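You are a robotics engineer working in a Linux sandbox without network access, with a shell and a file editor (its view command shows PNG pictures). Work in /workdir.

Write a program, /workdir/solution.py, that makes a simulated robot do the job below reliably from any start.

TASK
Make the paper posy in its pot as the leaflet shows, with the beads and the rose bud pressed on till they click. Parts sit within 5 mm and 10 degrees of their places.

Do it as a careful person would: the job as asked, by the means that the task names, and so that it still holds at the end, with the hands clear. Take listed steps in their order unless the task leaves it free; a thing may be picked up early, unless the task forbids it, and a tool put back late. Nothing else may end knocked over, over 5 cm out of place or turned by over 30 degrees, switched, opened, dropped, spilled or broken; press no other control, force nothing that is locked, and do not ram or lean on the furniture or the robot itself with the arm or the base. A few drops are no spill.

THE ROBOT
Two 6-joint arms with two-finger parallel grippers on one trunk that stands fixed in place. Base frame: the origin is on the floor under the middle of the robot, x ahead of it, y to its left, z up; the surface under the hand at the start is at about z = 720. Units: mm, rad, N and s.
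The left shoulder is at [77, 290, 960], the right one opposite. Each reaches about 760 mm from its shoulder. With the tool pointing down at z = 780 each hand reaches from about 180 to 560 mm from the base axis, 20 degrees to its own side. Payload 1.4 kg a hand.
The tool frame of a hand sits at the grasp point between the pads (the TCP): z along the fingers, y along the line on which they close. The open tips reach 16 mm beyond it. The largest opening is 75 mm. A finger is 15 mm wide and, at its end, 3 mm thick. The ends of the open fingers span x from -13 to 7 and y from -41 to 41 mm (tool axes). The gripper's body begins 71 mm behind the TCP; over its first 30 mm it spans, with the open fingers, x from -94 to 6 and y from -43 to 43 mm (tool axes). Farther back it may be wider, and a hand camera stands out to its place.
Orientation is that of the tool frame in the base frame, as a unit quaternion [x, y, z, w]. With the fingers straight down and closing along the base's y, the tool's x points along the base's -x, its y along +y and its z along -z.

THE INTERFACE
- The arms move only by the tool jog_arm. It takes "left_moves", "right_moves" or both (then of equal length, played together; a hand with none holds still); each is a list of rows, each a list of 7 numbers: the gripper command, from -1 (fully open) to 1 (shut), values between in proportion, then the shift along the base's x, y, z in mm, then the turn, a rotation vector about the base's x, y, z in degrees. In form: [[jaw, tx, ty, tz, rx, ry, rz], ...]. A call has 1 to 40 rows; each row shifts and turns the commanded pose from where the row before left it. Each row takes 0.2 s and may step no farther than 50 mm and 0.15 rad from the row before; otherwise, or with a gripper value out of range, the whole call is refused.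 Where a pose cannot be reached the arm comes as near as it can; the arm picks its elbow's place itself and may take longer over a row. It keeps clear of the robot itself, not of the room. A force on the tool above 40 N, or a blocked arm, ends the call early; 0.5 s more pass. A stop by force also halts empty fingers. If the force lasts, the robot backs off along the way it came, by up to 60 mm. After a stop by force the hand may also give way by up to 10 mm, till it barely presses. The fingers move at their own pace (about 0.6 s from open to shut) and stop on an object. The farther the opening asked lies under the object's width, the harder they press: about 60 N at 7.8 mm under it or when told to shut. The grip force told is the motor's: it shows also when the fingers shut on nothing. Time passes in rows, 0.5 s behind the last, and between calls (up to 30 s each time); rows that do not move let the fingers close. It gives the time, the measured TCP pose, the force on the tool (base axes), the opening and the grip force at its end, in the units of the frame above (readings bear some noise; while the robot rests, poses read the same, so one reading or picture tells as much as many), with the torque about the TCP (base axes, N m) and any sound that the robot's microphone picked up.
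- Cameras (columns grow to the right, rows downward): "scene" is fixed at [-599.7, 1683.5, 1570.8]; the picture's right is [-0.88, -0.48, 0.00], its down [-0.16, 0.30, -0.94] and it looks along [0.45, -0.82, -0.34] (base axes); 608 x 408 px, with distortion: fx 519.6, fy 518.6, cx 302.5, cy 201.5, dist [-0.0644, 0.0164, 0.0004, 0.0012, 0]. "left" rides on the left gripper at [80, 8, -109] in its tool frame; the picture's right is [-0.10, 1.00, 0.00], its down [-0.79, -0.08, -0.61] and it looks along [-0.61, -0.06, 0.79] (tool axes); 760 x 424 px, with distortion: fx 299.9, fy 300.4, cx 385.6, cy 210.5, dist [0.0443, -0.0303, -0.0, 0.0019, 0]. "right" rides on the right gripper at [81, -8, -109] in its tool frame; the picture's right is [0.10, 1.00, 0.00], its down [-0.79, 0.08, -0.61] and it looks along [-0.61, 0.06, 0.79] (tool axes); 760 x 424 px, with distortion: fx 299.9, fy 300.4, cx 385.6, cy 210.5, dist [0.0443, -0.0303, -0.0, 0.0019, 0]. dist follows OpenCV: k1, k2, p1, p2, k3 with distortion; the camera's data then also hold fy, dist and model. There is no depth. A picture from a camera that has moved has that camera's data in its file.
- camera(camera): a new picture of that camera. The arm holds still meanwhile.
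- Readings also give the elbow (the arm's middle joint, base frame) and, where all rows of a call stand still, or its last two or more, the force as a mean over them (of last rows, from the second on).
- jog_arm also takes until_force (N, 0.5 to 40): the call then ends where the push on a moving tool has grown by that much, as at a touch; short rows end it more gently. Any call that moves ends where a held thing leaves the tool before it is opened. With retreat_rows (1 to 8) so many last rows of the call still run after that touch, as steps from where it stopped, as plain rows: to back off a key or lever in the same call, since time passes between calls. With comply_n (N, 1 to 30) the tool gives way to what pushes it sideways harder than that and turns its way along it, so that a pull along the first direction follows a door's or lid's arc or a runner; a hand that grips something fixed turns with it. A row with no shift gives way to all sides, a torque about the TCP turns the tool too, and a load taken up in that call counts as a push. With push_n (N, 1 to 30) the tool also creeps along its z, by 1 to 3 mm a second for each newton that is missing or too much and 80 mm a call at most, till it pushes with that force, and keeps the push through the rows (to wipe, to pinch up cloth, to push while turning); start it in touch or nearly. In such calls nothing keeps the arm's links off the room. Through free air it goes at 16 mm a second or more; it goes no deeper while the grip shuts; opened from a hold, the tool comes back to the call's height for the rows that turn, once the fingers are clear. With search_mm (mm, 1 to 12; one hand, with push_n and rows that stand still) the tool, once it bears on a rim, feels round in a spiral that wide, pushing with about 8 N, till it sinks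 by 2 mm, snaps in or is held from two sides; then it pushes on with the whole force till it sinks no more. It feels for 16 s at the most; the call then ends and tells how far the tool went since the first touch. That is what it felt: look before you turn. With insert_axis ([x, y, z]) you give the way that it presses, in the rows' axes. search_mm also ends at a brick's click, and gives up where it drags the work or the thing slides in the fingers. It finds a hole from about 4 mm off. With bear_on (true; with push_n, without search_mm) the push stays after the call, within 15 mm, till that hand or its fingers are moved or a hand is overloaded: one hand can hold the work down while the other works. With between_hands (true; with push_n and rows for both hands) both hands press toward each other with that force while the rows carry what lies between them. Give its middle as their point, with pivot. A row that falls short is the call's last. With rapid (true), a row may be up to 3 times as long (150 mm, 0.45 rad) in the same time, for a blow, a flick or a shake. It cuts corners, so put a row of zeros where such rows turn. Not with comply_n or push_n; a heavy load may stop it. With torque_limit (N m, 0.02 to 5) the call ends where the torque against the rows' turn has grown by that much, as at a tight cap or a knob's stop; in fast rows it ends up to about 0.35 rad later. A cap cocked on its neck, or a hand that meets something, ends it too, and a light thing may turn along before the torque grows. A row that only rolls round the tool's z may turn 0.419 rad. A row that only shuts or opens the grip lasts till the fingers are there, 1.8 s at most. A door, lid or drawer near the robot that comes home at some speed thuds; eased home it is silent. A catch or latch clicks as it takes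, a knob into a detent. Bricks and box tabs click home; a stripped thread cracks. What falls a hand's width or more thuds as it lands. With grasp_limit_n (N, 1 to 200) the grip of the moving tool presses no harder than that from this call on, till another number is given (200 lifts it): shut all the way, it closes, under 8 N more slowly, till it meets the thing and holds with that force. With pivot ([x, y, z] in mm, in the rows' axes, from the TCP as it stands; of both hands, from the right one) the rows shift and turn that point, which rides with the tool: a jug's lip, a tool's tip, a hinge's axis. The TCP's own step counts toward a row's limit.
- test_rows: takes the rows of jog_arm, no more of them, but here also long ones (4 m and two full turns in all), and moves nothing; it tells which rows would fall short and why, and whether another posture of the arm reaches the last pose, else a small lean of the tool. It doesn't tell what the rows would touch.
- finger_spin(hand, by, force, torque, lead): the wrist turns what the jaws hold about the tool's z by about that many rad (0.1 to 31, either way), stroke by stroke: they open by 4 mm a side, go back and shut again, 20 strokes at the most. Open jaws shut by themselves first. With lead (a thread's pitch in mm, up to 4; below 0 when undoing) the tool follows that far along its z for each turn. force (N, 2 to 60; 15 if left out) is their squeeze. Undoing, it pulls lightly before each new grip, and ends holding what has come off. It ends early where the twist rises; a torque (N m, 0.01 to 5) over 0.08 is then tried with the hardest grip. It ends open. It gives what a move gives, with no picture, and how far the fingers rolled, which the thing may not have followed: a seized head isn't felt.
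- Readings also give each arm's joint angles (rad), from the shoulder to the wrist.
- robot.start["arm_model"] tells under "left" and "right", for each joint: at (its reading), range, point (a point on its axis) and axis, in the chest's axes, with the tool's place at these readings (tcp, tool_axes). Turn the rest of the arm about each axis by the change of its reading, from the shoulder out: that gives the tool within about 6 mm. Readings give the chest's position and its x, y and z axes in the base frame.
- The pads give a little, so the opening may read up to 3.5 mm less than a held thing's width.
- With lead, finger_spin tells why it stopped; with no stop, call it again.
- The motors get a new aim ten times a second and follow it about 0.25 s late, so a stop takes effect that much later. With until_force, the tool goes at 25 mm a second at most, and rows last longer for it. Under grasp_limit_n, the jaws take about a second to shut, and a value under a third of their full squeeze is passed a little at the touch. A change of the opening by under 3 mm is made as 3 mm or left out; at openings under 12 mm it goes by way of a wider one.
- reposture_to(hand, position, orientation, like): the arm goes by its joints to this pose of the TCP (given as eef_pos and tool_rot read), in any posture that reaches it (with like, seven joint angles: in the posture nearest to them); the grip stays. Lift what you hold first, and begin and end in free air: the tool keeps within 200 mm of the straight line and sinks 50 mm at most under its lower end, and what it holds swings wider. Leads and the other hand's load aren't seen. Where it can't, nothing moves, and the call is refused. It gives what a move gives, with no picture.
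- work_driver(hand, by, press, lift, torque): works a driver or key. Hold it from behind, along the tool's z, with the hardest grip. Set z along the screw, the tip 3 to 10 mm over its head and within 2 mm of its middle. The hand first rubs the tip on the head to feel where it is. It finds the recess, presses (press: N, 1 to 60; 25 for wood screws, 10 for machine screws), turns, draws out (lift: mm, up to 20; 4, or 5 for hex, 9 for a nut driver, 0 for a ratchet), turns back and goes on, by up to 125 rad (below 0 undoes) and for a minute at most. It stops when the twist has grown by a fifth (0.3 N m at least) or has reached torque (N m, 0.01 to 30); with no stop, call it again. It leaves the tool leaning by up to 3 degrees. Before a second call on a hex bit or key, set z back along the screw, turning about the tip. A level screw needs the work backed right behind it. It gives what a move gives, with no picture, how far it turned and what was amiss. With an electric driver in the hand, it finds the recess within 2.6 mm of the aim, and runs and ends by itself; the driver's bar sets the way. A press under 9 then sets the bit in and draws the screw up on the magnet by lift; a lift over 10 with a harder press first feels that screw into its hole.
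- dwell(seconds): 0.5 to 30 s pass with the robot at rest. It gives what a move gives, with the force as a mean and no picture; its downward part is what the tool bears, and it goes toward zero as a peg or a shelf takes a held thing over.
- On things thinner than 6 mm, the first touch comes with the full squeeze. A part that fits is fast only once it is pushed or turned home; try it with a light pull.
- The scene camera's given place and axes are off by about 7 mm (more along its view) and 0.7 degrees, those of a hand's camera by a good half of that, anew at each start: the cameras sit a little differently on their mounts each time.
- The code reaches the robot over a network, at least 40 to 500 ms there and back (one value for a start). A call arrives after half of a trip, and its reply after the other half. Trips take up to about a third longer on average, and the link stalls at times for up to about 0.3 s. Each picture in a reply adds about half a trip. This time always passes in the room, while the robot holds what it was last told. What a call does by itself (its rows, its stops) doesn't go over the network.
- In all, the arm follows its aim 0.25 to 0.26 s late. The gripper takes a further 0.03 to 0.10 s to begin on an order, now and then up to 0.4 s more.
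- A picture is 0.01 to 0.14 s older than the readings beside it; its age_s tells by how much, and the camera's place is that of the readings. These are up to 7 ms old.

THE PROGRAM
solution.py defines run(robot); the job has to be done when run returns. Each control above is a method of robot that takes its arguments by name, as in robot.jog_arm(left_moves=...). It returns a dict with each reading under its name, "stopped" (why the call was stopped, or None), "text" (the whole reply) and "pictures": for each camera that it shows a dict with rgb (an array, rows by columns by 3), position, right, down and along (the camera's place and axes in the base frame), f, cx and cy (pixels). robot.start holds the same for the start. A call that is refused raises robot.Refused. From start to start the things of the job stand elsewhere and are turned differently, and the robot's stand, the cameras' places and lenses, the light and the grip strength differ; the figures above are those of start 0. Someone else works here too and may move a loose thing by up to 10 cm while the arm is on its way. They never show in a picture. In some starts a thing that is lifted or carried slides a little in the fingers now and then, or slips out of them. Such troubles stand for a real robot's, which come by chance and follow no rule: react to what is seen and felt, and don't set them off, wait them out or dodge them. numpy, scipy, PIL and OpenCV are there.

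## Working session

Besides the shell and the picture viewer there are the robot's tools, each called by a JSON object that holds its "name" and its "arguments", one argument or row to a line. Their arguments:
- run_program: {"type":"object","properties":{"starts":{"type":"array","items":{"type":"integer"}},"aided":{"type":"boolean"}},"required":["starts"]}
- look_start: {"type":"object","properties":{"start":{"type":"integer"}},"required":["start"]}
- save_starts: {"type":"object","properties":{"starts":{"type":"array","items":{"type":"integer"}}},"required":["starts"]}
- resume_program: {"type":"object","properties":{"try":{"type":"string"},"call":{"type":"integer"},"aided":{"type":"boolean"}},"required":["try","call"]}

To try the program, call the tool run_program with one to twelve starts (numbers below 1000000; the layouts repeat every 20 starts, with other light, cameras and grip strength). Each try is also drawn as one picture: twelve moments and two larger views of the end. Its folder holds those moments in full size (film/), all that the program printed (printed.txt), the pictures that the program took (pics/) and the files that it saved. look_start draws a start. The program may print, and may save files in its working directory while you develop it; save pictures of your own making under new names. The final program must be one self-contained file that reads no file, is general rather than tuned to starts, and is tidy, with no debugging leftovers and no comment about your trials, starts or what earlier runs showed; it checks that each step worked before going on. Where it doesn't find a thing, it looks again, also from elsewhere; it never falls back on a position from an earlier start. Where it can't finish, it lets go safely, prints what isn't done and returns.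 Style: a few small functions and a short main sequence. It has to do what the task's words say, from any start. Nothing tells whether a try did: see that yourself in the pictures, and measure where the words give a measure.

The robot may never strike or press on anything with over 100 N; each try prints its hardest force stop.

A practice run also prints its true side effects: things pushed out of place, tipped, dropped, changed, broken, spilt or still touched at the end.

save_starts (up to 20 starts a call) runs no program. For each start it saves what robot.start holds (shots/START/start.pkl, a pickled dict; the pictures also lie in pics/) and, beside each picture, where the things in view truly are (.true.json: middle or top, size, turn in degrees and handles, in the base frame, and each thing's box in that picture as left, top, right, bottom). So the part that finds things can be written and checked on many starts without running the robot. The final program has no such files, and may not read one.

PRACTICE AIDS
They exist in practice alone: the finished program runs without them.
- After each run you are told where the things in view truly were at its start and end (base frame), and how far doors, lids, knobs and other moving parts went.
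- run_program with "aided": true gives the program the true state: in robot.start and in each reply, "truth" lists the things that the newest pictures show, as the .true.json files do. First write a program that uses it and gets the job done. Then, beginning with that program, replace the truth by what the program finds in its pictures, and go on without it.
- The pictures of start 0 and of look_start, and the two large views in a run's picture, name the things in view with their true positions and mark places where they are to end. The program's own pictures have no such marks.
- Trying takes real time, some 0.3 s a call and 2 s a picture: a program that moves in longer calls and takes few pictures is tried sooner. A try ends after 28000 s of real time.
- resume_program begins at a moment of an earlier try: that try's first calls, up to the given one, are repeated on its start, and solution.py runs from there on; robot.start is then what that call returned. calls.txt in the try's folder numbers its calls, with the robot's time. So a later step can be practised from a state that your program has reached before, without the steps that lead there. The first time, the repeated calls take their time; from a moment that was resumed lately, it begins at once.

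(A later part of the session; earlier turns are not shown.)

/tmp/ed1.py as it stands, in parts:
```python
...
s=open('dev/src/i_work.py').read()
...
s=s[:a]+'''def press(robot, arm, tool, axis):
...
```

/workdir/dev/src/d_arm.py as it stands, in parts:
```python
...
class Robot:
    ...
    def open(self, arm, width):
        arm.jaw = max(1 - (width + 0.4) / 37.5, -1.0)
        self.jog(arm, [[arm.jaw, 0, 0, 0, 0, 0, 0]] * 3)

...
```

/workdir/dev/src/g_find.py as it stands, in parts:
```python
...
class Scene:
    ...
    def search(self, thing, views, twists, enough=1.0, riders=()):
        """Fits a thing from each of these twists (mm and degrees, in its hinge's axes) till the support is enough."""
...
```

```bash
cd /workdir; cat dev/src/h_plan.py
```

```text
# ---------------------------------------------------------------- planning

LIFT, SET_DOWN = 42, (10, 25, 42)
ANY_TURN, TILTS = range(0, 360, 15), (-25, -12, 0, 10, 20, 28, 35)


class Grip:
    """The ways to take a part: with its point contact between the fingers and depth mm from their tips, which keep
    above what lies floor mm under it, at any of the turns, tilts and leans. The part is width mm wide there and is
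    squeezed with force N; the fingers come open by one of the spares more. An awkward grip is come to aslant, the others along the part's axis."""

    def __init__(self, contact, width, force, depth, turns=ANY_TURN, tilts=TILTS, floor=99.0, flips=(0,), frame=np.eye(4),
                 spares=(18, 10)):
        self.contact, self.width, self.force, self.depth, self.floor = contact, width, force, depth, floor
        self.turns, self.flips, self.frame, self.soft = turns, flips, frame, force < 8
        self.awkward, self.lengths, self.openings = False, SET_DOWN, np.minimum(width + np.array(spares), 75)
        self.set_out(tilts, (0,))

    def set_out(self, tilts, leans):
        options = []
        for flip, lean, tilt in itertools.product(self.flips, leans, tilts):
            aside = 3.5 * np.sin(tilt * DEG) * (self.floor < 10)
            room = self.floor - 1 - (6 - abs(aside)) * np.sin(abs(tilt) * DEG) - (self.width / 2 + 5) * np.sin(abs(lean) * DEG)
            reach = np.clip(room / np.cos(tilt * DEG), min(self.depth, 1.5), self.depth)
            tool = pose(self.contact) @ about(Z, flip) @ about(X, lean) @ about(Y, -tilt) @ DOWN @ shift(-aside, 0, reach - 15)
            options.append((tool, abs(tilt) + 2 * abs(lean)))
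        tools, tilts = map(np.array, zip(*options))
        self.tools = np.concatenate([self.frame @ about(Z, spin) @ tools for spin in self.turns])
        self.tilts = np.tile(tilts, len(self.turns))

    def stretched(self, leans):
        """The same grip with many more attitudes, for a part that is hard to get at."""
        grip = copy.copy(self)
        grip.awkward, grip.lengths, grip.turns = True, (10, 25), range(0, 360, 6) if self.turns is ANY_TURN else self.turns
        grip.openings = np.r_[self.openings, self.width + 6]
        grip.set_out(range(-46, 57, 4), leans)
        return grip

    def ways(self, scene, thing, holds):
        """The directions from which these holds are come to."""
        way, (_, across, along) = scene.way_to(thing), np.moveaxis((thing.pose @ holds)[..., :3, :3], -1, 0)
        return unit(way - across * (across @ way)[..., None] - along) if self.awkward else way


GRIPS = {
    POT: Grip((0, 0, 81), 11.6, 60, 4, tilts=(0, 15, 30, 42)),
    LEAF: Grip((0, 0, 72), 2, 25, 9, (90, 270), TILTS[2:]),
    SHORT_STEM: Grip((0, 0, 85), 3.6, 40, 9, tilts=(*TILTS, 42), floor=8.3),
    LONG_STEM: Grip((0, 0, 118), 3.6, 40, 11, tilts=(*TILTS, 42), floor=14),
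    FLOWER: Grip((0, 0, 16.5), 47.4, 3, 8, range(30, 390, 60), floor=16),
    CALYX: Grip((8.2, 0, 9), 50.2, 3, 6, range(0, 360, 72), floor=9, flips=(0, 180)),
    LARGE_CUP: Grip((0, 0, 20), 56, 3, 5),
    MIDDLE_CUP: Grip((0, 0, 20), 42, 3, 4),
    SMALL_CUP: Grip((0, 0, 20), 28.6, 3, 4),
    BEAD: Grip((0, 0, 6), 15.2, 45, 3.2, tilts=TILTS[:-1], floor=5.5),
    BUD: Grip((10, 0, 8.3), 16.6, 15, 5, (0,), (-33, *TILTS, 42), 8.3, (0, 180), inverse(ON_ITS_SIDE))}
LEANS = {POT: (0,), FLOWER: (-6, 0, 6), CALYX: (-5, 0, 5), BUD: range(-24, 25, 6)}
AWKWARD = {shape: grip.stretched(LEANS.get(shape, (-12, -6, 0, 6, 12))) for shape, grip in GRIPS.items()}
BUD_FROM_ABOVE = Grip((0, 0, 24.5), 16.6, 40, 3, tilts=(-12, 0, 10, 20), floor=4, spares=(5,))


class Seat:
    """Where a part belongs: on its host at this pose, in one of the spins. Its foot meets the host entry mm higher,
    and it is let go higher by one of the drops."""

    def __init__(self, host, local, entry, drops=(1,), spins=ANY_TURN, clicks=False):
        self.host, self.local, self.entry, self.drops, self.spins, self.clicks = host, local, entry, drops, spins, clicks
        self.clicked = False

    @property
    def pose(self):
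        return self.host.pose @ self.local

    def goals(self, drop):
        return np.array([self.pose @ shift(z=drop) @ about(Z, spin) for spin in self.spins])

    def offset(self, thing):
        """How far the thing's foot is beside and above the seat, and by how many degrees it leans."""
        within = inverse(self.pose) @ thing.pose
        return np.linalg.norm(within[:2, 3]), within[2, 3], angle_between(within[:3, 2], Z)


class Plan:
    """An arm, its grip, the tool's pose in the part's frame, the opening to come with and the part's pose at its goal."""

    def __init__(self, arm, grip, hold, opening, goal, merit):
        self.arm, self.grip, self.hold, self.opening, self.goal, self.merit = arm, grip, hold, opening, goal, merit


def ease(space, arm, tools, opening, way, lengths):
    """How freely the hand gets to each of these poses, coming down the given way; below 0 where it can't."""
    gaps, slack = space.rate(arm, tools, opening)
    score = np.where(gaps > 0.2, np.minimum(gaps + 4.5, 8), -9)
    for length in lengths:
        live = score > 0
        moved = tools[live]
        moved[:, :3, 3] += length * np.broadcast_to(way, (*tools.shape[:-2], 3))[live]
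        gaps, spare = space.rate(arm, moved, opening)
        score[live], slack[live] = np.minimum(score[live], np.where(gaps > 0.5, gaps + 1, -9)), np.minimum(slack[live], spare)
    return np.where(score > 0, score + 12 * np.minimum(slack, 0.3), -9)


def picks(scene, thing, arm, grip):
    """The holds that the arm can take on the thing: for each, how freely and with what opening."""
    if arm.held is thing and thing.pose is not None:
        return np.array([inverse(thing.local)]), np.array([12.0]), np.array([arm.opening])
    merits = np.full((1, len(grip.tools)), 12.0)
    if arm.held not in (None, thing) or isinstance(thing.parent, Arm) and thing.pose is not None:
        merits = -merits
    elif thing.pose is not None:
        space, ways = scene.space(tight=grip.awkward), grip.ways(scene, thing, grip.tools)
        merits = np.array([ease(space, arm, thing.pose @ grip.tools, opening, ways, grip.lengths) - 1.5 * k
                           for k, opening in enumerate(grip.openings)])
    rated = merits.max(0) - 0.05 * grip.tilts
    usable = sorted(np.flatnonzero(merits.max(0) > 0), key=lambda k: -rated[k])[:12 if grip.awkward else None]
    return grip.tools[usable], rated[usable], grip.openings[merits.argmax(0)][usable]


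def easiest_grip(scene, thing):
    """The part's usual grip, or its awkward one where that leaves more room, and the arms that can take it so."""
    for grip in (GRIPS[thing.form], AWKWARD[thing.form]):
        merits = np.array([max(picks(scene, thing, arm, grip)[1], default=-9) for arm in scene.robot.arms])
        if merits.max() > 8:
            break
    return grip, [arm for arm, merit in zip(scene.robot.arms, merits) if merit > max(merits.max() - 3, -9)]


def plan_move(scene, thing, goals, way=None, lengths=SET_DOWN, grip=None):
    """The best way to take a thing and to let it go at one of the goals, which it nears down the way; or None. A
    thing whose pose isn't known counts as free to take."""
    grip, best = grip or GRIPS[thing.form], None
    space = scene.space([thing], tight=grip.awkward)
    for arm in scene.robot.arms:
        holds, merits, openings = picks(scene, thing, arm, grip)
        if not len(holds):
            continue
        puts = ease(space, arm, goals @ holds[:, None], min(grip.width + 4, 75), scene.bench[:3, 2] if way is None else way, lengths)
        merit = np.minimum(merits[:, None], puts) + 0.4 * merits[:, None] + 0.2 * puts
        k, g = np.unravel_index(np.where(puts > 0, merit, -99).argmax(), merit.shape)
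        if puts[k, g] > 0 and (best is None or merit[k, g] > best.merit):
            best = Plan(arm, grip, holds[k], openings[k], goals[g], merit[k, g])
    return best


def plan_fit(scene, thing, seat):
    """The best way to bring a thing to its seat, with as little drop as the fingers leave room for; or None."""
    plans = []
    for drop in seat.drops:
        plan = plan_move(scene, thing, seat.goals(drop), seat.pose[:3, 2], (8, 20, seat.entry + 20 - drop))
        if plan is not None:
            plan.merit -= 0.5 * (drop - seat.drops[0])
            plans.append(plan)
            if plan.merit > FAIR:
                break
    return max(plans, key=lambda plan: plan.merit, default=None)


def merit_of(plan):
    return -50 if plan is None else plan.merit


def pair_off(scene, things, seats):
    """The pairs of thing and seat that are easiest all told, each with its plan; the easiest pair comes first."""
    plans = {(thing, seat): plan_fit(scene, thing, seat) for thing in things for seat in seats}
    pairs = max((list(zip(things, order)) for order in itertools.permutations(seats)),
                key=lambda pairs: sum(min(merit_of(plans[pair]), FAIR) + 0.1 * merit_of(plans[pair]) for pair in pairs))
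    return [(*pair, plans[pair]) for pair in sorted(pairs, key=lambda pair: -merit_of(plans[pair]))]


FAIR = 13


@functools.lru_cache(None)
def attitudes():
    return np.array([aimed((0, 0, 0), *angles) for angles in
                     itertools.product(range(-165, 181, 15), range(-24, 73, 12), (-50, -25, 0, 25, 50))])


def viewpoints(arm, point, distances):
    """Tool poses from which the hand's camera shows the point clear of the fingers, and the camera's places."""
    rays = unit(np.array([(x, y, 1) for x, y in ((0, -0.36), (-0.5, -0.36), (0.5, -0.36))])) @ arm.mount[:3, :3].T
    offsets = np.array([arm.mount[:3, 3] + distance * ray for distance in distances for ray in rays])
    tools = np.repeat(attitudes()[:, None], len(offsets), 1)
    tools[..., :3, 3] = point - np.einsum("aij,oj->aoi", attitudes()[:, :3, :3], offsets)
    tools = tools.reshape(-1, 4, 4)
    tools = tools[arm.slack(arm.reach(tools)) > 0.1]
    return tools, (tools @ arm.mount)[:, :3, 3]


def plan_view(scene, arm, marks, cost, without=(), postures=(), distances=(150, 190, 240, 300)):
    """Postures, the best first, from which the arm sees the marks while the other arm takes the given postures; cost
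    rates the directions from the marks to the eye."""
    other, point = scene.robot.other(arm), np.mean(marks, 0)
    tools, eyes = viewpoints(arm, point, distances)
    joints = arm.reach(tools)
    costs = cost(unit(eyes - point)) + np.linalg.norm(eyes - point, axis=1) / 100 + 0.25 * abs(joints - arm.joints).max(1)
    order = np.argsort(costs)[:1200]
    order = order[scene.space((), other, postures).gap(arm, joints[order], arm.opening) > 13]
    blinds = [gripper(round(other.opening)).triangles(other.tool_at([*postures, other.joints][0])), LEAFLET.triangles(scene.leaflet)]
    blinds = np.concatenate(blinds + [thing.shape.triangles(thing.pose) for thing in scene.placed(without)
                                      if np.linalg.norm(thing.centre - point) < thing.radius + 150])
    for mark in marks if len(order) else ():
        costs[order] += 6 / len(marks) * (cast(blinds, mark, unit(eyes[order] - mark))[0] < distances[0])
    return joints[order[np.argsort(costs[order])]]


def distance_from(arm, places):
    return np.linalg.norm((places - foot_of(arm.side)[:3, 3])[..., :2], axis=-1)


def room_on_table(scene, without):
    """Level poses all over the table, and how far each is from the table's edge, the furniture and the things."""
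    spots = grid_of(np.arange(-225, 100, 10.0), np.arange(-390, 350, 10.0)).reshape(-1, 2)
    points = np.concatenate([carry(inverse(scene.bench) @ thing.pose, thing.shape.skin[::4])
                             for thing in scene.standing(without)])
    x, y = spots.T
    room = np.min([cKDTree(points[:, :2]).query(spots)[0], x + 245, 80 - x, y + 400, 345 - y], axis=0)
    return np.array([scene.bench @ shift(*spot) for spot in spots]), room


def spread_out(places, costs, apart, count):
    """The cheapest places, each that far from the cheaper ones."""
    costs = costs.copy()
    for _ in range(count):
        if np.isfinite(costs.min()):
            place = places[costs.argmin()]
            costs[np.linalg.norm(places[:, :3, 3] - place[:3, 3], axis=1) < apart] = np.inf
            yield place


def plan_free_fit(scene, thing, seat):
    """The best way to bring a part to its seat if it could be taken anyhow."""
    with scene.imagined():
        thing.lose()
        return plan_fit(scene, thing, seat)


def plan_relay(scene, thing, onward=None):
    """A plan that sets a loose part down clear of the posy, and so that it can be taken as the onward plan needs."""
    grip, takers = easiest_grip(scene, thing)
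    if not takers:
        return None
    places, room = room_on_table(scene, [thing])
    spots, space = places[:, :3, 3], scene.space([thing])
    reach = np.min([distance_from(arm, spots) for arm in takers], axis=0)
    later = distance_from(onward.arm if onward else scene.robot.right, spots)
    costs = abs(reach - 370) + 0.5 * abs(later - 370) - 4 * np.minimum(room - thing.radius, 45)
    costs[(room < thing.radius + 12) | (np.linalg.norm((spots - scene.pot_place[:3, 3])[:, :2], axis=1) < POSY_RADIUS)] = np.inf
    plans, turns = [], np.array([about(Z, angle) @ thing.rest for angle in ANY_TURN])
    for place in spread_out(places, costs, 40, 60):
        goals = place @ turns
        if onward:
            goals = goals[ease(space, onward.arm, goals @ onward.hold, onward.opening, scene.bench[:3, 2], SET_DOWN) > 7]
        if len(goals) and (plan := plan_move(scene, thing, goals, grip=grip)):
            plans.append(plan)
            if plan.merit > FAIR or len(plans) > 3:
                break
    return max(plans, key=merit_of, default=None)


def plan_drag(scene, thing):
    """An arm, its pose with the shut fingertips on the hub of a flat part, and a step that pulls the part nearer."""
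    space, up, plans = scene.space([thing], tight=True), scene.bench[:3, 2], []
    angles = list(itertools.product(range(-180, 180, 9), range(0, 61, 6), range(-120, 121, 20)))
    tools = np.array([aimed(carry(thing.pose, Z * (3.5 + 6 * np.sin(pitch * DEG))), yaw, pitch) @ about(Z, roll) @ shift(z=-15)
                      for yaw, pitch, roll in angles])
    skin = carry(shift(z=6) @ thing.pose, thing.form.skin[::5])
    for arm in scene.robot.arms:
        merits = ease(space, arm, tools, 0, up, (10, 25)) - 0.02 * np.array(angles)[:, 1]
        inward = unit(np.cross(up, np.cross((foot_of(arm.side) - thing.pose)[:3, 3], up)))
        for k, angle, length in itertools.product(np.argsort(-merits)[:12], (0, -25, 25, -50, 50), (70, 45)):
            step = carry(about(up, angle), inward * length)
            path = straight(arm, tools[k], pose(step) @ tools[k], 10)
            if merits[k] > 0 and arm.slack(path).min() > 0.06:
                gap = space.gap(arm, path, 0, carry(inverse(tools[k]), skin)).min()
                plans.append((min(gap, merits[k]) + length / 20 - abs(angle) / 40 if gap > 0 else -9, arm, tools[k], step))
    merit, *plan = max(plans, key=lambda plan: plan[0], default=[-9])
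    if merit < 0:
        raise Trouble(f"there is no way to get at the {thing.name}")
    return plan


POSY_RADIUS = 135
```

```bash
cd /workdir; grep -n "calyx" runs/027_start27/log.txt | head -20; echo; awk '/===== fit calyx/{f=1} f{print}' runs/027_start27/log.txt | head -70 | cut -c1-220
```

```text
8:  94 calyx [382. 215.] 0.55
320:1302 ===== fit calyx left 14.93 tilt 12.0 drop 2.0
321:1317 seen calyx 0.5 [-1.34  0.64  0.92  0.   -0.    0.07]
322:[131]1320 close calyx 0.51 [-0.1   0.08  0.84  0.   -0.    0.03]
325:1328 lifted calyx 0.67 [ 0.62 -0.25 -2.1  -1.33 -1.9   0.39]
335:[137]1366 TROUBLE the pot or the calyx isn't where it should be
336:1374 ===== fit calyx left 17.45 tilt 18.21 drop 2.0
339:[139]1382 TROUBLE the pot or the calyx isn't where it should be
340:1388 ===== fit calyx left 18.12 tilt 22.54 drop 2.0
343:[141]1395 TROUBLE the pot or the calyx isn't where it should be
344:1401 ===== fit calyx left 18.0 tilt 25.25 drop 2.0
347:[143]1408 TROUBLE the pot or the calyx isn't where it should be
348:1414 ===== fit calyx left 17.76 tilt 23.65 drop 2.0
351:[145]1421 TROUBLE the pot or the calyx isn't where it should be
352:1427 ===== fit calyx left 17.03 tilt 17.63 drop 2.0
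355:[147]1435 TROUBLE the pot or the calyx isn't where it should be
356:1441 ===== fit calyx left 17.27 tilt 16.91 drop 2.0
359:[149]1447 TROUBLE the pot or the calyx isn't where it should be
360:1453 ===== fit calyx left 17.87 tilt 19.81 drop 2.0
363:[151]1461 TROUBLE the pot or the calyx isn't where it should be

1302 ===== fit calyx left 14.93 tilt 12.0 drop 2.0
1317 seen calyx 0.5 [-1.34  0.64  0.92  0.   -0.    0.07]
[131]1320 close calyx 0.51 [-0.1   0.08  0.84  0.   -0.    0.03]
[132]1325 gripped 0.78 48.3 [ 0.26  0.32 -1.27]
1328 lifted 48.3
1328 lifted calyx 0.67 [ 0.62 -0.25 -2.1  -1.33 -1.9   0.39]
[133]1336 pot pot 0.53 [-0.13 -0.45 -0.11  0.   -0.    0.17]
[134]1343 above [0.55 0.5  0.54] [ 1.05  1.91 21.74] lean 2.43 pot [371.18 -81.84 713.64] side [ 0.03 -0.74  0.67] in hand [-0.9   0.31  1.71  1.02 -0.32  0.44]
[135]1348 near [0.52 0.47 0.49] [-0.32  1.42  0.91] lean 1.56 pot [371.44 -81.81 714.12] side [ 0.15 -0.14  0.65] in hand [-0.86  0.3   1.76  0.31  0.06  0.  ]
[136]1357   hover 0.65
1358   advanced [ 0.5  -1.   -0.65] [ 0.7 -1.2  1.4]
1362   rubbed [ -3.68   1.42 -11.53] [-0.4  1.4 -0.1]
1364   advanced [ -1.08   1.24 -11.16] [ 0.9 -2.5  3.3]
1366   advanced [ -1.06   0.54 -11.51] [-2.5  3.4 -0.2]
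1366 fed [0.53 0.53 0.12] [ -1.82  -0.94 -10.58] lean 5.98 pot [371.49 -81.71 713.78] side [2.09 1.33 0.33] in hand [-1.05  0.63  1.1   1.51 -6.13  1.7 ]
[137]1366 TROUBLE the pot or the calyx isn't where it should be
1374 ===== fit calyx left 17.45 tilt 18.21 drop 2.0
1377 pot pot 0.54 [-0.18  0.18 -0.07 -0.    0.   -0.04]
[138]1382 above [0.55 0.58 0.11] [ 0.98  0.7  17.92] lean 3.97 pot [371.29 -81.55 714.  ] side [1.42 0.78 0.76] in hand [ -1.04   0.31   0.35   2.55 -10.38   1.27]
[139]1382 TROUBLE the pot or the calyx isn't where it should be
1388 ===== fit calyx left 18.12 tilt 22.54 drop 2.0
1391 pot pot 0.59 [ 0.01 -0.37 -0.05 -0.    0.   -0.43]
[140]1395 above [0.58 0.54 0.12] [ 1.84  2.44 21.28] lean 2.41 pot [371.34 -81.9  713.87] side [0.61 0.53 1.08] in hand [  0.51   0.13  -1.87   2.75 -13.1    0.49]
[141]1395 TROUBLE the pot or the calyx isn't where it should be
1401 ===== fit calyx left 18.0 tilt 25.25 drop 2.0
1404 pot pot 0.64 [-0.35  0.01 -0.04  0.   -0.    0.22]
[142]1408 above [0.66 0.58 0.12] [ 2.58  1.76 20.  ] lean 2.37 pot [370.96 -81.89 713.84] side [0.55 0.39 1.31] in hand [  1.16   0.06  -2.57   1.05 -11.63  -1.23]
[143]1408 TROUBLE the pot or the calyx isn't where it should be
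1414 ===== fit calyx left 17.76 tilt 23.65 drop 2.0
1417 pot pot 0.58 [ 0.17  0.5  -0.12  0.   -0.    0.01]
[144]1421 above [0.58 0.57 0.12] [ 1.85 -0.53 23.24] lean 6.41 pot [371.17 -81.34 713.41] side [0.29 0.31 1.53] in hand [ 2.24 -0.29 -4.03  1.32 -5.6  -2.69]
[145]1421 TROUBLE the pot or the calyx isn't where it should be
1427 ===== fit calyx left 17.03 tilt 17.63 drop 2.0
1430 pot pot 0.54 [ 0.02 -0.1   0.12  0.   -0.    0.19]
[146]1435 above [0.53 0.44 0.13] [ 3.47  2.27 21.06] lean 5.11 pot [371.23 -81.52 713.57] side [-0.83 -0.38  1.22] in hand [ 2.94 -0.58 -5.12  5.84 -3.91 -0.74]
[147]1435 TROUBLE the pot or the calyx isn't where it should be
1441 ===== fit calyx left 17.27 tilt 16.91 drop 2.0
1444 pot pot 0.52 [ 0.25 -0.15  0.14 -0.    0.   -0.08]
[148]1447 above [0.52 0.52 0.11] [ 3.05  2.97 18.4 ] lean 4.5 pot [371.6  -81.68 713.78] side [-0.2  -0.48  1.57] in hand [ 2.88 -0.55 -5.03  9.43 -5.34  2.07]
[149]1447 TROUBLE the pot or the calyx isn't where it should be
1453 ===== fit calyx left 17.87 tilt 19.81 drop 2.0
1456 pot pot 0.55 [-0.5  -0.26  0.15 -0.    0.   -0.05]
[150]1461 above [0.55 0.64 0.1 ] [ 2.67 -0.17 20.32] lean 1.31 pot [371.   -81.67 713.89] side [2.46 0.65 1.11] in hand [ 2.93 -0.28 -5.71  9.2  -6.77  3.11]
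[151]1461 TROUBLE the pot or the calyx isn't where it should be
1468 ===== fit calyx left 18.1 tilt 21.01 drop 2.0
1470 pot pot 0.54 [ 0.57 -0.11  0.02  0.   -0.    0.04]
[152]1474 above [0.55 0.63 0.11] [ 0.36 -0.41 19.3 ] lean 6.1 pot [371.55 -81.81 714.04] side [1.04 0.92 0.32] in hand [  2.26  -0.51  -4.89  10.89 -12.95   3.13]
[153]1474 TROUBLE the pot or the calyx isn't where it should be
1480 Traceback (most recent call last):
  File "solution.py", line 2280, in run
    make_posy(scene)
    ~~~~~~~~~^^^^^^^
  File "solution.py", line 2174, in make_posy
    do_step(scene, things, seats)
    ~~~~~~~^^^^^^^^^^^^^^^^^^^^^^
  File "solution.py", line 2152, in do_step
    persist(scene, [thing], functools.partial(seat_part, scene, thing, seat))
    ~~~~~~~^^^^^^^^^^^^^^^^^^^^^^^^^^^^^^^^^^^^^^^^^^^^^^^^^^^^^^^^^^^^^^^^^^
  File "solution.py", line 2084, in persist
    raise Trouble(f"the {things[0].name} isn't done after {TRIES} tries")
<run_path>.Trouble: the calyx isn't done after 9 tries

1495 real time 1635.23 cpu 186.57 MB 409
```

```bash
cd /workdir; cat tools/show.py; cat tools/lib.py | head -120; ls runs | tail -12
```

```text
# usage: show.py run shots(comma) [mm] [size] [marks 0/1] [cols]
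exec(open('/workdir/tools/lib.py').read())
A=sys.argv;mm=float(A[3]) if len(A)>3 else 35;size=int(A[4]) if len(A)>4 else 330;marks=int(A[5]) if len(A)>5 else 1;ims=[]
for n in map(int,A[2].split(',')):
    d,V=load_shot(A[1],n)
    for v in V:
        c=np.array(d['centre']);half=max(10,int(mm*300/max(v.depth(c),40)));s=size/2/half;x0,y0=np.round(v.project(c)-half).astype(int)
        M=np.array([[s,0,-x0*s+(s-1)/2],[0,s,-y0*s+(s-1)/2]],float)
        im=cv2.warpAffine(np.uint8(v.raw),M,(size,size),flags=cv2.INTER_CUBIC);im=(255*(im/255.)**(1/1.4)).astype(np.uint8)
        for j,k in enumerate(d['which'][::-1] if marks else []):
            cs=carry(d['poses'][k],SHAPES[k].corners if d.get('corners',[None]*30)[k] is None else d['corners'][k]);o=Outline(SHAPES[k],cs,v,[SHAPES[i].triangles(d['poses'][i]) for i in d['which'] if i!=k],spacing=max(1.2,6/s))
            if len(o.edges):
                for p in o.pixels(cs)@M[:,:2].T+M[:,2]: cv2.circle(im,tuple(np.round(p*16).astype(int)),9,(0,255,255) if j==0 else (255,0,255),-1,cv2.LINE_AA,4)
        im=np.ascontiguousarray(im[::-1,::-1]);cv2.putText(im,f"{n} {d['label']} {v.name[0]}",(3,14),0,.5,(255,255,0),1);ims.append(im)
sheet(ims,int(A[6]) if len(A)>6 else 4)
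import glob,pickle,time,sys,os
for _f in sorted(glob.glob('/workdir/dev/src/*.py')): exec(compile(open(_f).read(),_f,'exec'))
np.set_printoptions(precision=2,suppress=True,linewidth=200)
from PIL import Image
def note(*a): print(*[np.round(x,2) if isinstance(x,(float,np.floating)) else x for x in a])
def sheet(ims,cols,out='/workdir/view/a.png'):
    h=max(i.shape[0] for i in ims);w=max(i.shape[1] for i in ims);S=np.zeros((h*((len(ims)+cols-1)//cols),w*cols,3),np.uint8)
    for k,i in enumerate(ims): S[k//cols*h:k//cols*h+i.shape[0],k%cols*w:k%cols*w+i.shape[1]]=i
    Image.fromarray(S).save(out)
def overlay(view,things,c,mm=40,size=480,gain=1.4,screens=()):
    half=max(10,int(mm*300/max(view.depth(np.array(c,float)),40)));s=size/2/half
    x0,y0=np.round(view.project(np.array(c,float))-half).astype(int)
    M=np.array([[s,0,-x0*s+(s-1)/2],[0,s,-y0*s+(s-1)/2]],float)
    im=cv2.warpAffine(np.uint8(view.raw),M,(size,size),flags=cv2.INTER_CUBIC);im=(255*(im/255.)**(1/gain)).astype(np.uint8)
    for k,(shape,T) in enumerate(things):
        cs=carry(T,shape.corners);o=Outline(shape,cs,view,screens,spacing=max(1.2,5/s))
        for p in o.pixels(cs)@M[:,:2].T+M[:,2]: cv2.circle(im,tuple(np.round(p*16).astype(int)),11,[(0,255,255),(255,0,255)][k%2],-1,cv2.LINE_AA,4)
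    return np.ascontiguousarray(im[::-1,::-1])
class _L: pass
def trace(*a): pass
def load_survey(s,fresh=False):
    d=pickle.load(open(sorted(glob.glob(f'/workdir/runs/*_start{s}/survey.pkl'))[0],'rb'))
    link=_L();link.start=d['start'];robot=Robot(link);views=[]
    for p in d['views']:
        v=View(p['picture'],p['camera'],p['jaws']);v.arm,v.posture,v.tool,v.picture=getattr(robot,p['arm']),p['posture'],p['tool'],p['picture'];views.append(v)
    f=f'/workdir/data/sv{s}.pkl'
    if fresh or not os.path.exists(f):
        pts=calibrate(robot,views);pickle.dump(([a.errors for a in robot.arms],[(v.camera,v.tool,v.jaws) for v in views],pts),open(f,'wb'))
    e,c,robot.points=pickle.load(open(f,'rb'))
    for a,x in zip(robot.arms,e): a.errors=x;a.motors=a.motors_for(home(a))
    for v,x in zip(views,c): v.camera,v.tool,v.jaws=x
    return robot,views
def truth(s):
    import json
    th={}
    for c in ['scene','left','right']:
        for t in json.load(open(f'/workdir/shots/{s%20}/pics/000_{c}.true.json'))['things']: th[(t['name'],tuple(t['centre']))]=t
    return list(th.values())
SV=[0,1,2,3,4,5,6,7,8,9,10,13]
def load_scene(s):
    robot,views=load_survey(s);b,poses=pickle.load(open(f'/workdir/data/scene{s}.pkl','rb'))
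    global find_bench
    fb=find_bench;find_bench=lambda v:b
    sc=Scene(robot,views,robot.points);find_bench=fb
    for th,p in zip(sc.things,poses):
        if th in sc.loose and p is not None: sc.lay(th,p)
    return robot,views,sc
def mosaic(views,frame,xs,ys):
    pts=carry(frame,grid_of(xs,ys,[0.])[:,:,0]);L=[]
    for v in views:
        px=v.project(pts);a=sample([*v.rgb,v.free],px);ok=(a[...,3]>.9)&v.holds(px)&(v.depth(pts)>60)
        L.append(np.where(ok[...,None],a[...,:3],np.nan))
    import warnings;warnings.simplefilter('ignore')
    return np.uint8(np.clip(np.nan_to_num(np.nanmedian(L,0)),0,255))
def heard(*a): pass
def shot(*a): pass
def checkpoint(*a): pass
SHAPES=[RACKS]+[s for s,_ in RACKED]+[POT,LARGE_CUP,MIDDLE_CUP,SMALL_CUP,BUD,CALYX]+[FLOWER]*3+[BEAD]*3
def load_shot(run,n):
    d=pickle.load(open(glob.glob(f'/workdir/runs/{run}/shots/{n:03d}.pkl')[0],'rb'));V=[]
    for p in d['views']:
        if p['picture']['rgb'].ndim<3: p['picture']['rgb']=cv2.imdecode(p['picture']['rgb'],1)
        v=View(p['picture'],p['camera'],p['jaws']);v.other_hand,v.tool,v.name=p['other_hand'],p['tool'],p['arm'];V.append(v)
    return d,V
def scatter(x,y,title='',w=420,h=320):
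    im=np.full((h,w,3),255,np.uint8);x=np.array(x,float);y=np.array(y,float);lo=np.array([min(x.min(),0),min(y.min(),0)]);hi=np.array([max(x.max(),0),max(y.max(),0)])
    f=lambda a,b:(int(20+(a-lo[0])/(hi[0]-lo[0])*(w-40)),int(h-20-(b-lo[1])/(hi[1]-lo[1])*(h-40)))
    cv2.line(im,f(lo[0],0),f(hi[0],0),(180,180,180));cv2.line(im,f(0,lo[1]),f(0,hi[1]),(180,180,180))
    for a,b in zip(x,y): cv2.circle(im,f(a,b),2,(0,0,200),-1)
    cv2.putText(im,f'{title} x {lo[0]:.1f}..{hi[0]:.1f} y {lo[1]:.2f}..{hi[1]:.2f}',(3,13),0,.45,(200,0,0),1);return im
def load_ckpt(run,call):
    class Loader(pickle.Unpickler):
        def persistent_load(self,key): return None if key=='link' else globals()[key]
    sc,_=Loader(open(glob.glob(f'/workdir/runs/{run}/ckpt/*_{call}.pkl')[0],'rb')).load();return sc
def last_call(run): return sorted(int(f.split('_')[-1][:-4]) for f in glob.glob(f'/workdir/runs/{run}/ckpt/*'))[-1]
def scene_at(run,n):
    """the scene as in shot n"""
    sc=load_ckpt(run,last_call(run));d,V=load_shot(run,n)
    for a in sc.robot.arms:
        a.play=0;a.motors=a.motors_for(a.reach(d['tools'][a.name]));a.held=None
    for k,t in enumerate(sc.things):
        p=d['parent'][k];t.parent=None if p is None else getattr(sc.robot,p) if isinstance(p,str) else sc.things[p]
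        t.local,t.hinge,t.give,t.shape=d['local'][k],d['hinge'][k],d['give'][k],t.form;t.forms=[t.form];t.first=t.local
        if d['corners'][k] is not None: t.shape=copy.copy(t.form);t.shape.corners=d['corners'][k];t.forms.append(t.shape)
        if isinstance(p,str): t.parent.held=t;t.parent.grip=GRIPS[t.form];t.parent.opening=GRIPS[t.form].width
    sc.steps=steps_of(sc);return sc,V
def dump_scene(sc,f):
    names={id(v):k for k,v in globals().items() if isinstance(v,(Shape,type,Grip))}
    class Saver(pickle.Pickler):
        def persistent_id(self,o): return 'link' if isinstance(o,_L) else names.get(id(o)) if isinstance(o,(Shape,type,Grip)) else None
    Saver(open(f,'wb')).dump(sc)
def read_scene(f):
    class Loader(pickle.Unpickler):
        def persistent_load(self,key): return None if key=='link' else globals()[key]
    return Loader(open(f,'rb')).load()
023_start18
024_start18
025_start18
026_start5
027_start20
027_start22
027_start24
027_start25
027_start27
027_start29
027_start33
027_start39
```

```bash
cd /workdir; export OMP_NUM_THREADS=1 OPENBLAS_NUM_THREADS=1; python tools/show.py 027_start27 136,137,138,139 55 330 1 4
```

```text
(no output)
```

View /workdir/view/a.png

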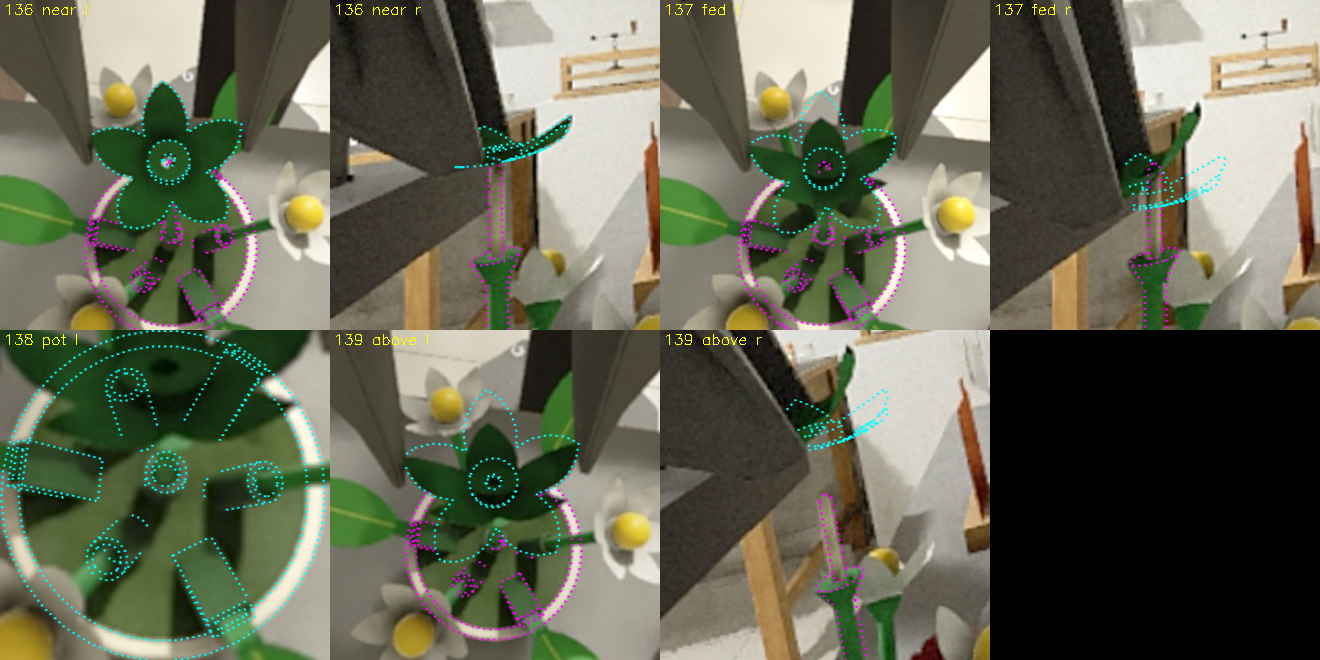

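```bash
cd /workdir
cat > /tmp/feedstat.py <<'E'
import glob,re,sys
for f in sorted(sum([glob.glob(f'/workdir/runs/{r}_*/log.txt') for r in sys.argv[1:]],[])):
    name=None;seq=[]
    for l in open(f):
        l=re.sub(r'^\[\d+\]','',l).strip()
        m=re.search(r'===== (fit|bring home|put back) (.*?) (left|right)',l)
        if m: name=m.group(2)
        m=re.search(r'(advanced|rubbed) \[(.*?)\]',l)
        if m: v=list(map(float,m.group(2).split()));seq.append('%s(%.1f,%.1f,%.1f)'%(m.group(1)[0],*v))
        m=re.search(r' fed \[(.*?)\] \[(.*?)\] lean ([\d.]+)',l)
        if m:
            v=list(map(float,m.group(2).split()));print(name.replace(' ','_'),f.split('/')[-2][4:],' '.join(seq),'=> (%.1f,%.1f,%.1f)'%tuple(v),'lean',m.group(3),'sup',m.group(1).split()[-1], 'OK' if v[2]<-2 and (v[0]**2+v[1]**2)<4 else 'NO');seq=[]
E
python /tmp/feedstat.py 027 | sort -s -k1,1 | grep -v "^leaf\|^stem" | cut -c1-200
```

```text
bead start20 a(0.4,0.4,-2.2) a(-0.1,0.1,-4.6) => (0.1,0.1,-4.8) lean 0.62 sup 0.37 OK
bead start20 a(-0.1,0.7,-2.8) a(-0.2,0.3,-4.7) => (-0.2,0.5,-5.2) lean 0.38 sup 0.38 OK
bead start20 a(-1.0,0.1,-2.5) a(-1.2,-0.5,-3.3) => (-0.5,-0.2,-3.7) lean 1.03 sup 0.28 OK
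bead start22 a(-0.1,-0.3,-2.2) a(-0.1,-0.3,-4.8) => (-0.2,0.9,-4.3) lean 0.98 sup 0.17 OK
bead start22 a(0.6,0.5,-4.2) a(-0.2,0.7,-7.4) => (-0.7,-0.3,-7.0) lean 1.67 sup 0.23 OK
bead start22 a(0.2,-0.2,-2.1) a(-0.0,-0.5,-2.5) => (0.1,-0.1,-2.3) lean 0.89 sup 0.48 OK
bead start24 a(-0.1,0.6,-3.3) a(-0.3,0.1,-5.1) => (0.3,1.8,-5.2) lean 1.22 sup 0.23 OK
bead start24 a(-0.7,-0.2,-2.3) a(0.3,0.9,-4.2) => (0.1,0.7,-3.7) lean 1.14 sup 0.34 OK
bead start24 a(-0.0,0.0,-4.2) a(-0.4,-0.5,-7.3) => (-0.3,-0.3,-7.3) lean 0.3 sup 0.53 OK
bead start25 a(-0.8,-0.0,-0.6) r(0.5,1.0,-1.7) a(0.4,0.2,-3.9) a(0.4,0.5,-5.5) => (0.0,-0.5,-5.4) lean 0.9 sup 0.58 OK
bead start25 a(-0.5,-0.1,-1.0) r(0.8,0.1,-7.0) a(-0.8,0.3,-7.1) a(-1.0,0.1,-7.4) => (-0.4,0.3,-7.2) lean 0.52 sup 0.12 OK
bead start25 a(0.2,0.2,-2.4) a(-1.2,1.0,-3.1) => (0.5,0.2,-3.0) lean 0.61 sup 0.17 OK
bead start25 a(-0.3,-0.8,-2.2) a(-1.8,-1.8,-7.3) => (-0.3,-0.6,-7.0) lean 0.52 sup 0.2 OK
bead start27 a(0.7,-0.2,-2.1) a(-1.5,-0.7,-4.0) => (-0.7,-0.3,-4.1) lean 0.9 sup 0.35 OK
bead start27 a(-0.1,-0.5,-2.8) a(0.1,-0.0,-3.6) => (-0.4,0.3,-3.6) lean 0.31 sup 0.49 OK
bead start27 a(0.4,-0.1,-2.4) a(-0.4,0.1,-4.7) => (0.5,-0.2,-4.1) lean 0.24 sup 0.39 OK
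bead start29 a(0.0,-0.5,-2.2) a(0.1,-0.5,-3.6) => (-0.2,0.3,-2.8) lean 0.56 sup 0.28 OK
bead start29 a(-1.6,0.0,-2.4) a(-1.0,0.1,-5.2) => (-1.2,-0.5,-4.4) lean 0.91 sup 0.5 OK
bead start29 a(0.1,0.7,-2.0) a(-1.1,-0.6,-3.7) => (0.9,-1.5,-6.5) lean 1.83 sup 0.42 OK
bead start33 a(-1.4,0.0,-1.6) a(-0.9,-0.1,-3.8) => (-0.4,0.9,-4.1) lean 0.96 sup 0.33 OK
bead start33 a(0.8,1.2,-3.0) a(-0.4,-0.1,-4.3) => (0.1,0.4,-5.0) lean 0.51 sup 0.29 OK
bead start33 a(0.1,-0.2,-2.2) a(-0.3,0.1,-2.9) => (0.2,-0.1,-2.0) lean 2.06 sup 0.67 OK
bead start39 a(-0.1,0.7,-1.8) a(-0.4,-0.4,-4.7) => (-0.2,1.1,-4.3) lean 1.15 sup 0.45 OK
bead start39 a(0.5,-0.1,-2.3) a(0.3,-0.3,-2.6) => (0.5,0.2,-2.7) lean 0.41 sup 0.24 OK
bead start39 a(0.7,-0.9,-1.7) a(0.1,-0.8,-2.9) => (-0.5,-0.4,-3.0) lean 0.42 sup 0.44 OK
bud start20 a(-0.0,-0.1,-0.8) r(4.1,0.3,-8.0) a(-0.1,-0.5,-3.6) a(0.8,-0.6,-5.1) => (-0.2,0.5,-4.2) lean 0.78 sup 0.16 OK
bud start20 a(1.4,-1.0,-2.8) a(0.1,-0.2,-4.5) => (-0.4,0.0,-4.2) lean 1.49 sup 0.3 OK
bud start22 a(0.1,-1.2,-4.2) a(0.4,-0.4,-4.3) => (-9.8,10.1,-10.0) lean 17.84 sup 0.24 NO
bud start22 a(0.3,0.6,-3.0) a(-0.1,0.1,-4.9) => (0.3,-0.2,-3.8) lean 0.46 sup 0.11 OK
bud start22 a(0.5,0.5,-2.5) a(0.4,0.5,-4.7) => (-1.3,2.0,-10.8) lean 10.04 sup 0.35 NO
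bud start22 a(-0.3,0.0,-3.4) a(-0.2,-0.2,-3.5) => (0.4,0.1,-2.7) lean 0.87 sup 0.34 OK
bud start24 a(-0.4,-0.9,-1.2) r(-2.4,-0.1,-10.2) a(-0.1,0.9,-3.5) a(0.2,0.6,-2.8) => (0.8,0.4,-2.2) lean 1.67 sup 0.33 OK
bud start29 a(-0.1,0.0,-2.4) a(0.3,0.1,-4.2) => (0.0,0.7,-3.8) lean 1.32 sup 0.14 OK
bud start29 a(1.4,0.5,-2.5) a(1.3,2.3,-3.6) => (0.2,1.3,-3.7) lean 1.48 sup 0.15 OK
bud start29 a(0.9,0.6,-2.3) a(-0.1,-0.1,-2.8) => (0.1,-0.3,-2.9) lean 0.52 sup 0.2 OK
bud start33 a(-0.8,-0.2,-1.7) a(-0.8,0.4,-2.7) => (-0.3,0.2,-3.2) lean 0.52 sup 0.35 OK
bud start39 a(-0.6,-0.2,-3.7) a(0.2,-1.5,-6.0) => (1.0,-0.3,-5.7) lean 1.64 sup 0.26 OK
calyx start20 a(-0.4,0.5,-2.9) a(-0.2,1.0,-4.7) => (0.1,0.2,-4.8) lean 0.17 sup 0.59 OK
calyx start22 a(-0.5,0.0,-3.1) a(-0.5,-0.2,-6.6) => (-0.2,1.1,-6.4) lean 0.31 sup 0.42 OK
calyx start24 a(-0.2,0.0,-2.0) a(-0.2,-1.2,-6.1) => (0.1,-0.7,-6.4) lean 0.63 sup 0.5 OK
calyx start27 a(0.5,-1.0,-0.7) r(-3.7,1.4,-11.5) a(-1.1,1.2,-11.2) a(-1.1,0.5,-11.5) => (-1.8,-0.9,-10.6) lean 5.98 sup 0.12 NO
calyx start29 a(0.7,0.1,-3.7) a(-0.5,-0.3,-6.2) => (-0.0,-0.4,-6.3) lean 0.37 sup 0.42 OK
calyx start33 a(-1.2,-1.4,-3.3) a(-0.7,-1.1,-5.8) => (0.3,0.2,-6.1) lean 1.11 sup 0.55 OK
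calyx start39 a(-1.1,-1.6,-4.3) a(-0.6,-1.2,-8.4) => (-0.7,-0.4,-8.0) lean 0.49 sup 0.5 OK
large_cup start20 a(0.3,-0.1,-2.2) a(0.2,0.0,-4.4) => (-0.0,0.3,-4.5) lean 0.45 sup 0.57 OK
large_cup start22 a(-0.1,0.2,-1.4) a(-0.2,-0.1,-3.5) => (0.4,-0.1,-3.4) lean 0.16 sup 0.57 OK
large_cup start24 a(-0.5,0.4,-1.9) a(1.2,0.1,-3.6) => (-0.5,0.1,-4.4) lean 2.54 sup 0.56 OK
large_cup start29 a(1.4,-0.7,-4.6) a(0.3,1.5,-8.1) => (0.6,0.4,-7.3) lean 1.46 sup 0.57 OK
large_cup start33 a(-0.8,-0.8,-2.1) a(0.3,-1.2,-5.9) => (0.2,-0.7,-5.6) lean 0.77 sup 0.62 OK
large_cup start39 a(1.1,-0.6,-1.5) a(-2.3,0.8,-6.6) => (-0.3,0.2,-6.4) lean 3.02 sup 0.57 OK
middle_cup start20 a(0.4,-0.2,-2.4) a(-0.2,-0.2,-3.4) => (-0.1,-0.1,-3.3) lean 0.68 sup 0.42 OK
middle_cup start22 a(0.1,0.9,-2.6) a(0.3,0.3,-5.7) => (0.3,-0.3,-6.1) lean 0.56 sup 0.41 OK
middle_cup start24 a(0.0,-0.6,-2.5) a(-0.6,-0.6,-5.9) => (0.0,-0.0,-5.5) lean 1.86 sup 0.43 OK
middle_cup start29 a(-0.4,-0.1,-2.0) a(-0.2,0.6,-2.7) => (-0.7,0.2,-2.7) lean 1.13 sup 0.37 OK
middle_cup start33 a(-0.2,0.2,-3.6) a(0.1,-0.1,-7.5) => (0.9,0.0,-7.6) lean 1.25 sup 0.43 OK
middle_cup start39 a(0.3,0.9,-1.7) a(-0.1,0.2,-2.6) => (0.3,0.6,-2.4) lean 1.15 sup 0.38 OK
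small_cup start20 a(0.5,0.5,-1.7) a(-1.4,0.3,-2.3) => (0.5,0.5,-2.7) lean 1.69 sup 0.47 OK
small_cup start22 a(-0.2,-0.0,-1.1) r(1.6,0.8,-3.3) a(-0.6,0.2,-3.0) a(0.4,0.2,-6.8) => (-0.7,-0.9,-5.6) lean 4.69 sup 0.46 OK
small_cup start24 a(-0.3,-0.7,-3.0) a(-0.3,-0.1,-4.6) => (-0.4,-0.3,-4.3) lean 0.27 sup 0.41 OK
small_cup start29 a(1.2,0.5,-5.6) a(0.6,0.9,-6.0) => (-0.1,0.4,-5.3) lean 1.75 sup 0.42 OK
small_cup start33 a(0.1,-0.0,-3.8) a(-0.1,-0.4,-5.8) => (-0.1,-0.5,-5.2) lean 0.67 sup 0.38 OK
small_cup start39 a(-0.6,-1.1,-1.4) a(-0.1,-0.2,-2.2) => (-0.4,-0.3,-2.5) lean 0.61 sup 0.37 OK
star_flower start20 a(0.4,-1.4,-2.4) a(-1.8,-0.2,-5.7) => (-1.7,-0.4,-5.0) lean 5.26 sup 0.61 OK
star_flower start20 a(-0.6,-0.4,-2.3) a(-0.1,-1.0,-4.4) => (-0.5,-0.2,-4.7) lean 0.47 sup 0.48 OK
star_flower start20 a(-0.3,0.3,-3.0) a(0.9,1.1,-6.9) => (0.7,0.3,-7.3) lean 0.86 sup 0.47 OK
star_flower start22 a(-0.4,-0.1,-3.3) a(-0.3,0.4,-5.8) => (-0.5,-0.4,-5.8) lean 0.77 sup 0.42 OK
star_flower start22 a(0.5,0.8,-2.9) a(1.2,2.2,-5.9) => (0.1,-0.2,-6.6) lean 0.64 sup 0.44 OK
star_flower start22 a(0.4,-0.2,-2.9) a(0.3,-0.6,-6.9) => (-0.5,0.0,-6.3) lean 3.78 sup 0.51 OK
star_flower start24 a(0.7,0.2,-1.8) a(0.3,-0.7,-3.0) => (-0.3,0.1,-3.0) lean 0.12 sup 0.5 OK
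star_flower start24 a(-0.2,0.4,-1.5) a(-0.5,0.4,-3.2) => (0.3,-0.1,-3.3) lean 0.57 sup 0.47 OK
star_flower start24 a(-0.6,0.5,-0.5) r(-1.6,-3.8,-11.3) a(-0.5,-1.3,-13.3) a(-0.5,-0.1,-12.9) => (0.1,0.5,-12.8) lean 2.12 sup 0.51 OK
star_flower start25 a(-1.7,0.0,-2.2) a(0.0,-0.7,-4.5) => (-0.1,-0.1,-4.3) lean 0.17 sup 0.45 OK
star_flower start25 a(0.5,1.1,-3.2) a(-1.1,0.5,-5.8) => (-0.1,-0.5,-5.2) lean 1.32 sup 0.55 OK
star_flower start25 a(-1.7,1.6,0.0) r(-1.9,-2.0,-8.2) a(0.5,0.7,-11.7) a(0.2,0.8,-12.2) => (0.1,0.2,-10.8) lean 4.94 sup 0.55 OK
star_flower start27 a(-0.8,0.1,-2.0) a(-0.6,0.0,-3.3) => (-0.9,-0.9,-3.5) lean 0.53 sup 0.49 OK
star_flower start27 a(-0.9,0.4,-1.0) r(-2.2,-2.6,-10.7) a(-0.8,0.4,-13.1) a(-0.5,0.8,-12.5) => (-0.1,0.5,-12.0) lean 1.27 sup 0.54 OK
star_flower start27 a(-0.6,0.6,-3.5) a(-0.5,0.8,-7.0) => (-0.3,-0.1,-6.9) lean 0.96 sup 0.47 OK
star_flower start29 a(0.6,-0.8,-2.4) a(-0.8,-0.3,-4.0) => (-1.4,-0.5,-3.9) lean 0.52 sup 0.41 OK
star_flower start29 a(0.7,-0.2,-2.2) a(1.4,-0.5,-3.0) => (0.4,-0.1,-2.9) lean 4.17 sup 0.4 OK
star_flower start29 a(-1.1,-0.9,-3.6) a(-1.5,0.8,-4.3) => (-0.6,0.2,-3.7) lean 0.12 sup 0.5 OK
star_flower start33 a(0.3,-0.2,-3.2) a(-2.2,-0.3,-4.6) => (-1.9,-0.8,-3.7) lean 1.18 sup 0.51 NO
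star_flower start33 a(-0.1,-0.3,-2.8) a(-2.4,0.0,-5.5) => (-1.1,-0.6,-5.0) lean 0.89 sup 0.53 OK
star_flower start33 a(-0.2,0.8,-3.6) a(0.2,0.4,-5.3) => (-0.1,-0.5,-6.3) lean 0.14 sup 0.41 OK
star_flower start33 a(-0.3,-0.5,-2.5) a(-0.1,-0.2,-4.6) => (0.0,-0.1,-5.0) lean 0.64 sup 0.43 OK
star_flower start39 a(0.3,0.2,-1.9) a(0.4,0.0,-4.5) => (-0.4,0.1,-4.1) lean 0.56 sup 0.45 OK
star_flower start39 a(-0.7,-0.0,-2.4) a(-0.1,0.1,-6.0) => (-0.2,0.2,-5.8) lean 0.26 sup 0.41 OK
star_flower start39 a(-0.3,0.5,-2.7) a(2.5,2.6,-3.8) => (0.2,-0.0,-2.8) lean 10.41 sup 0.45 OK
```

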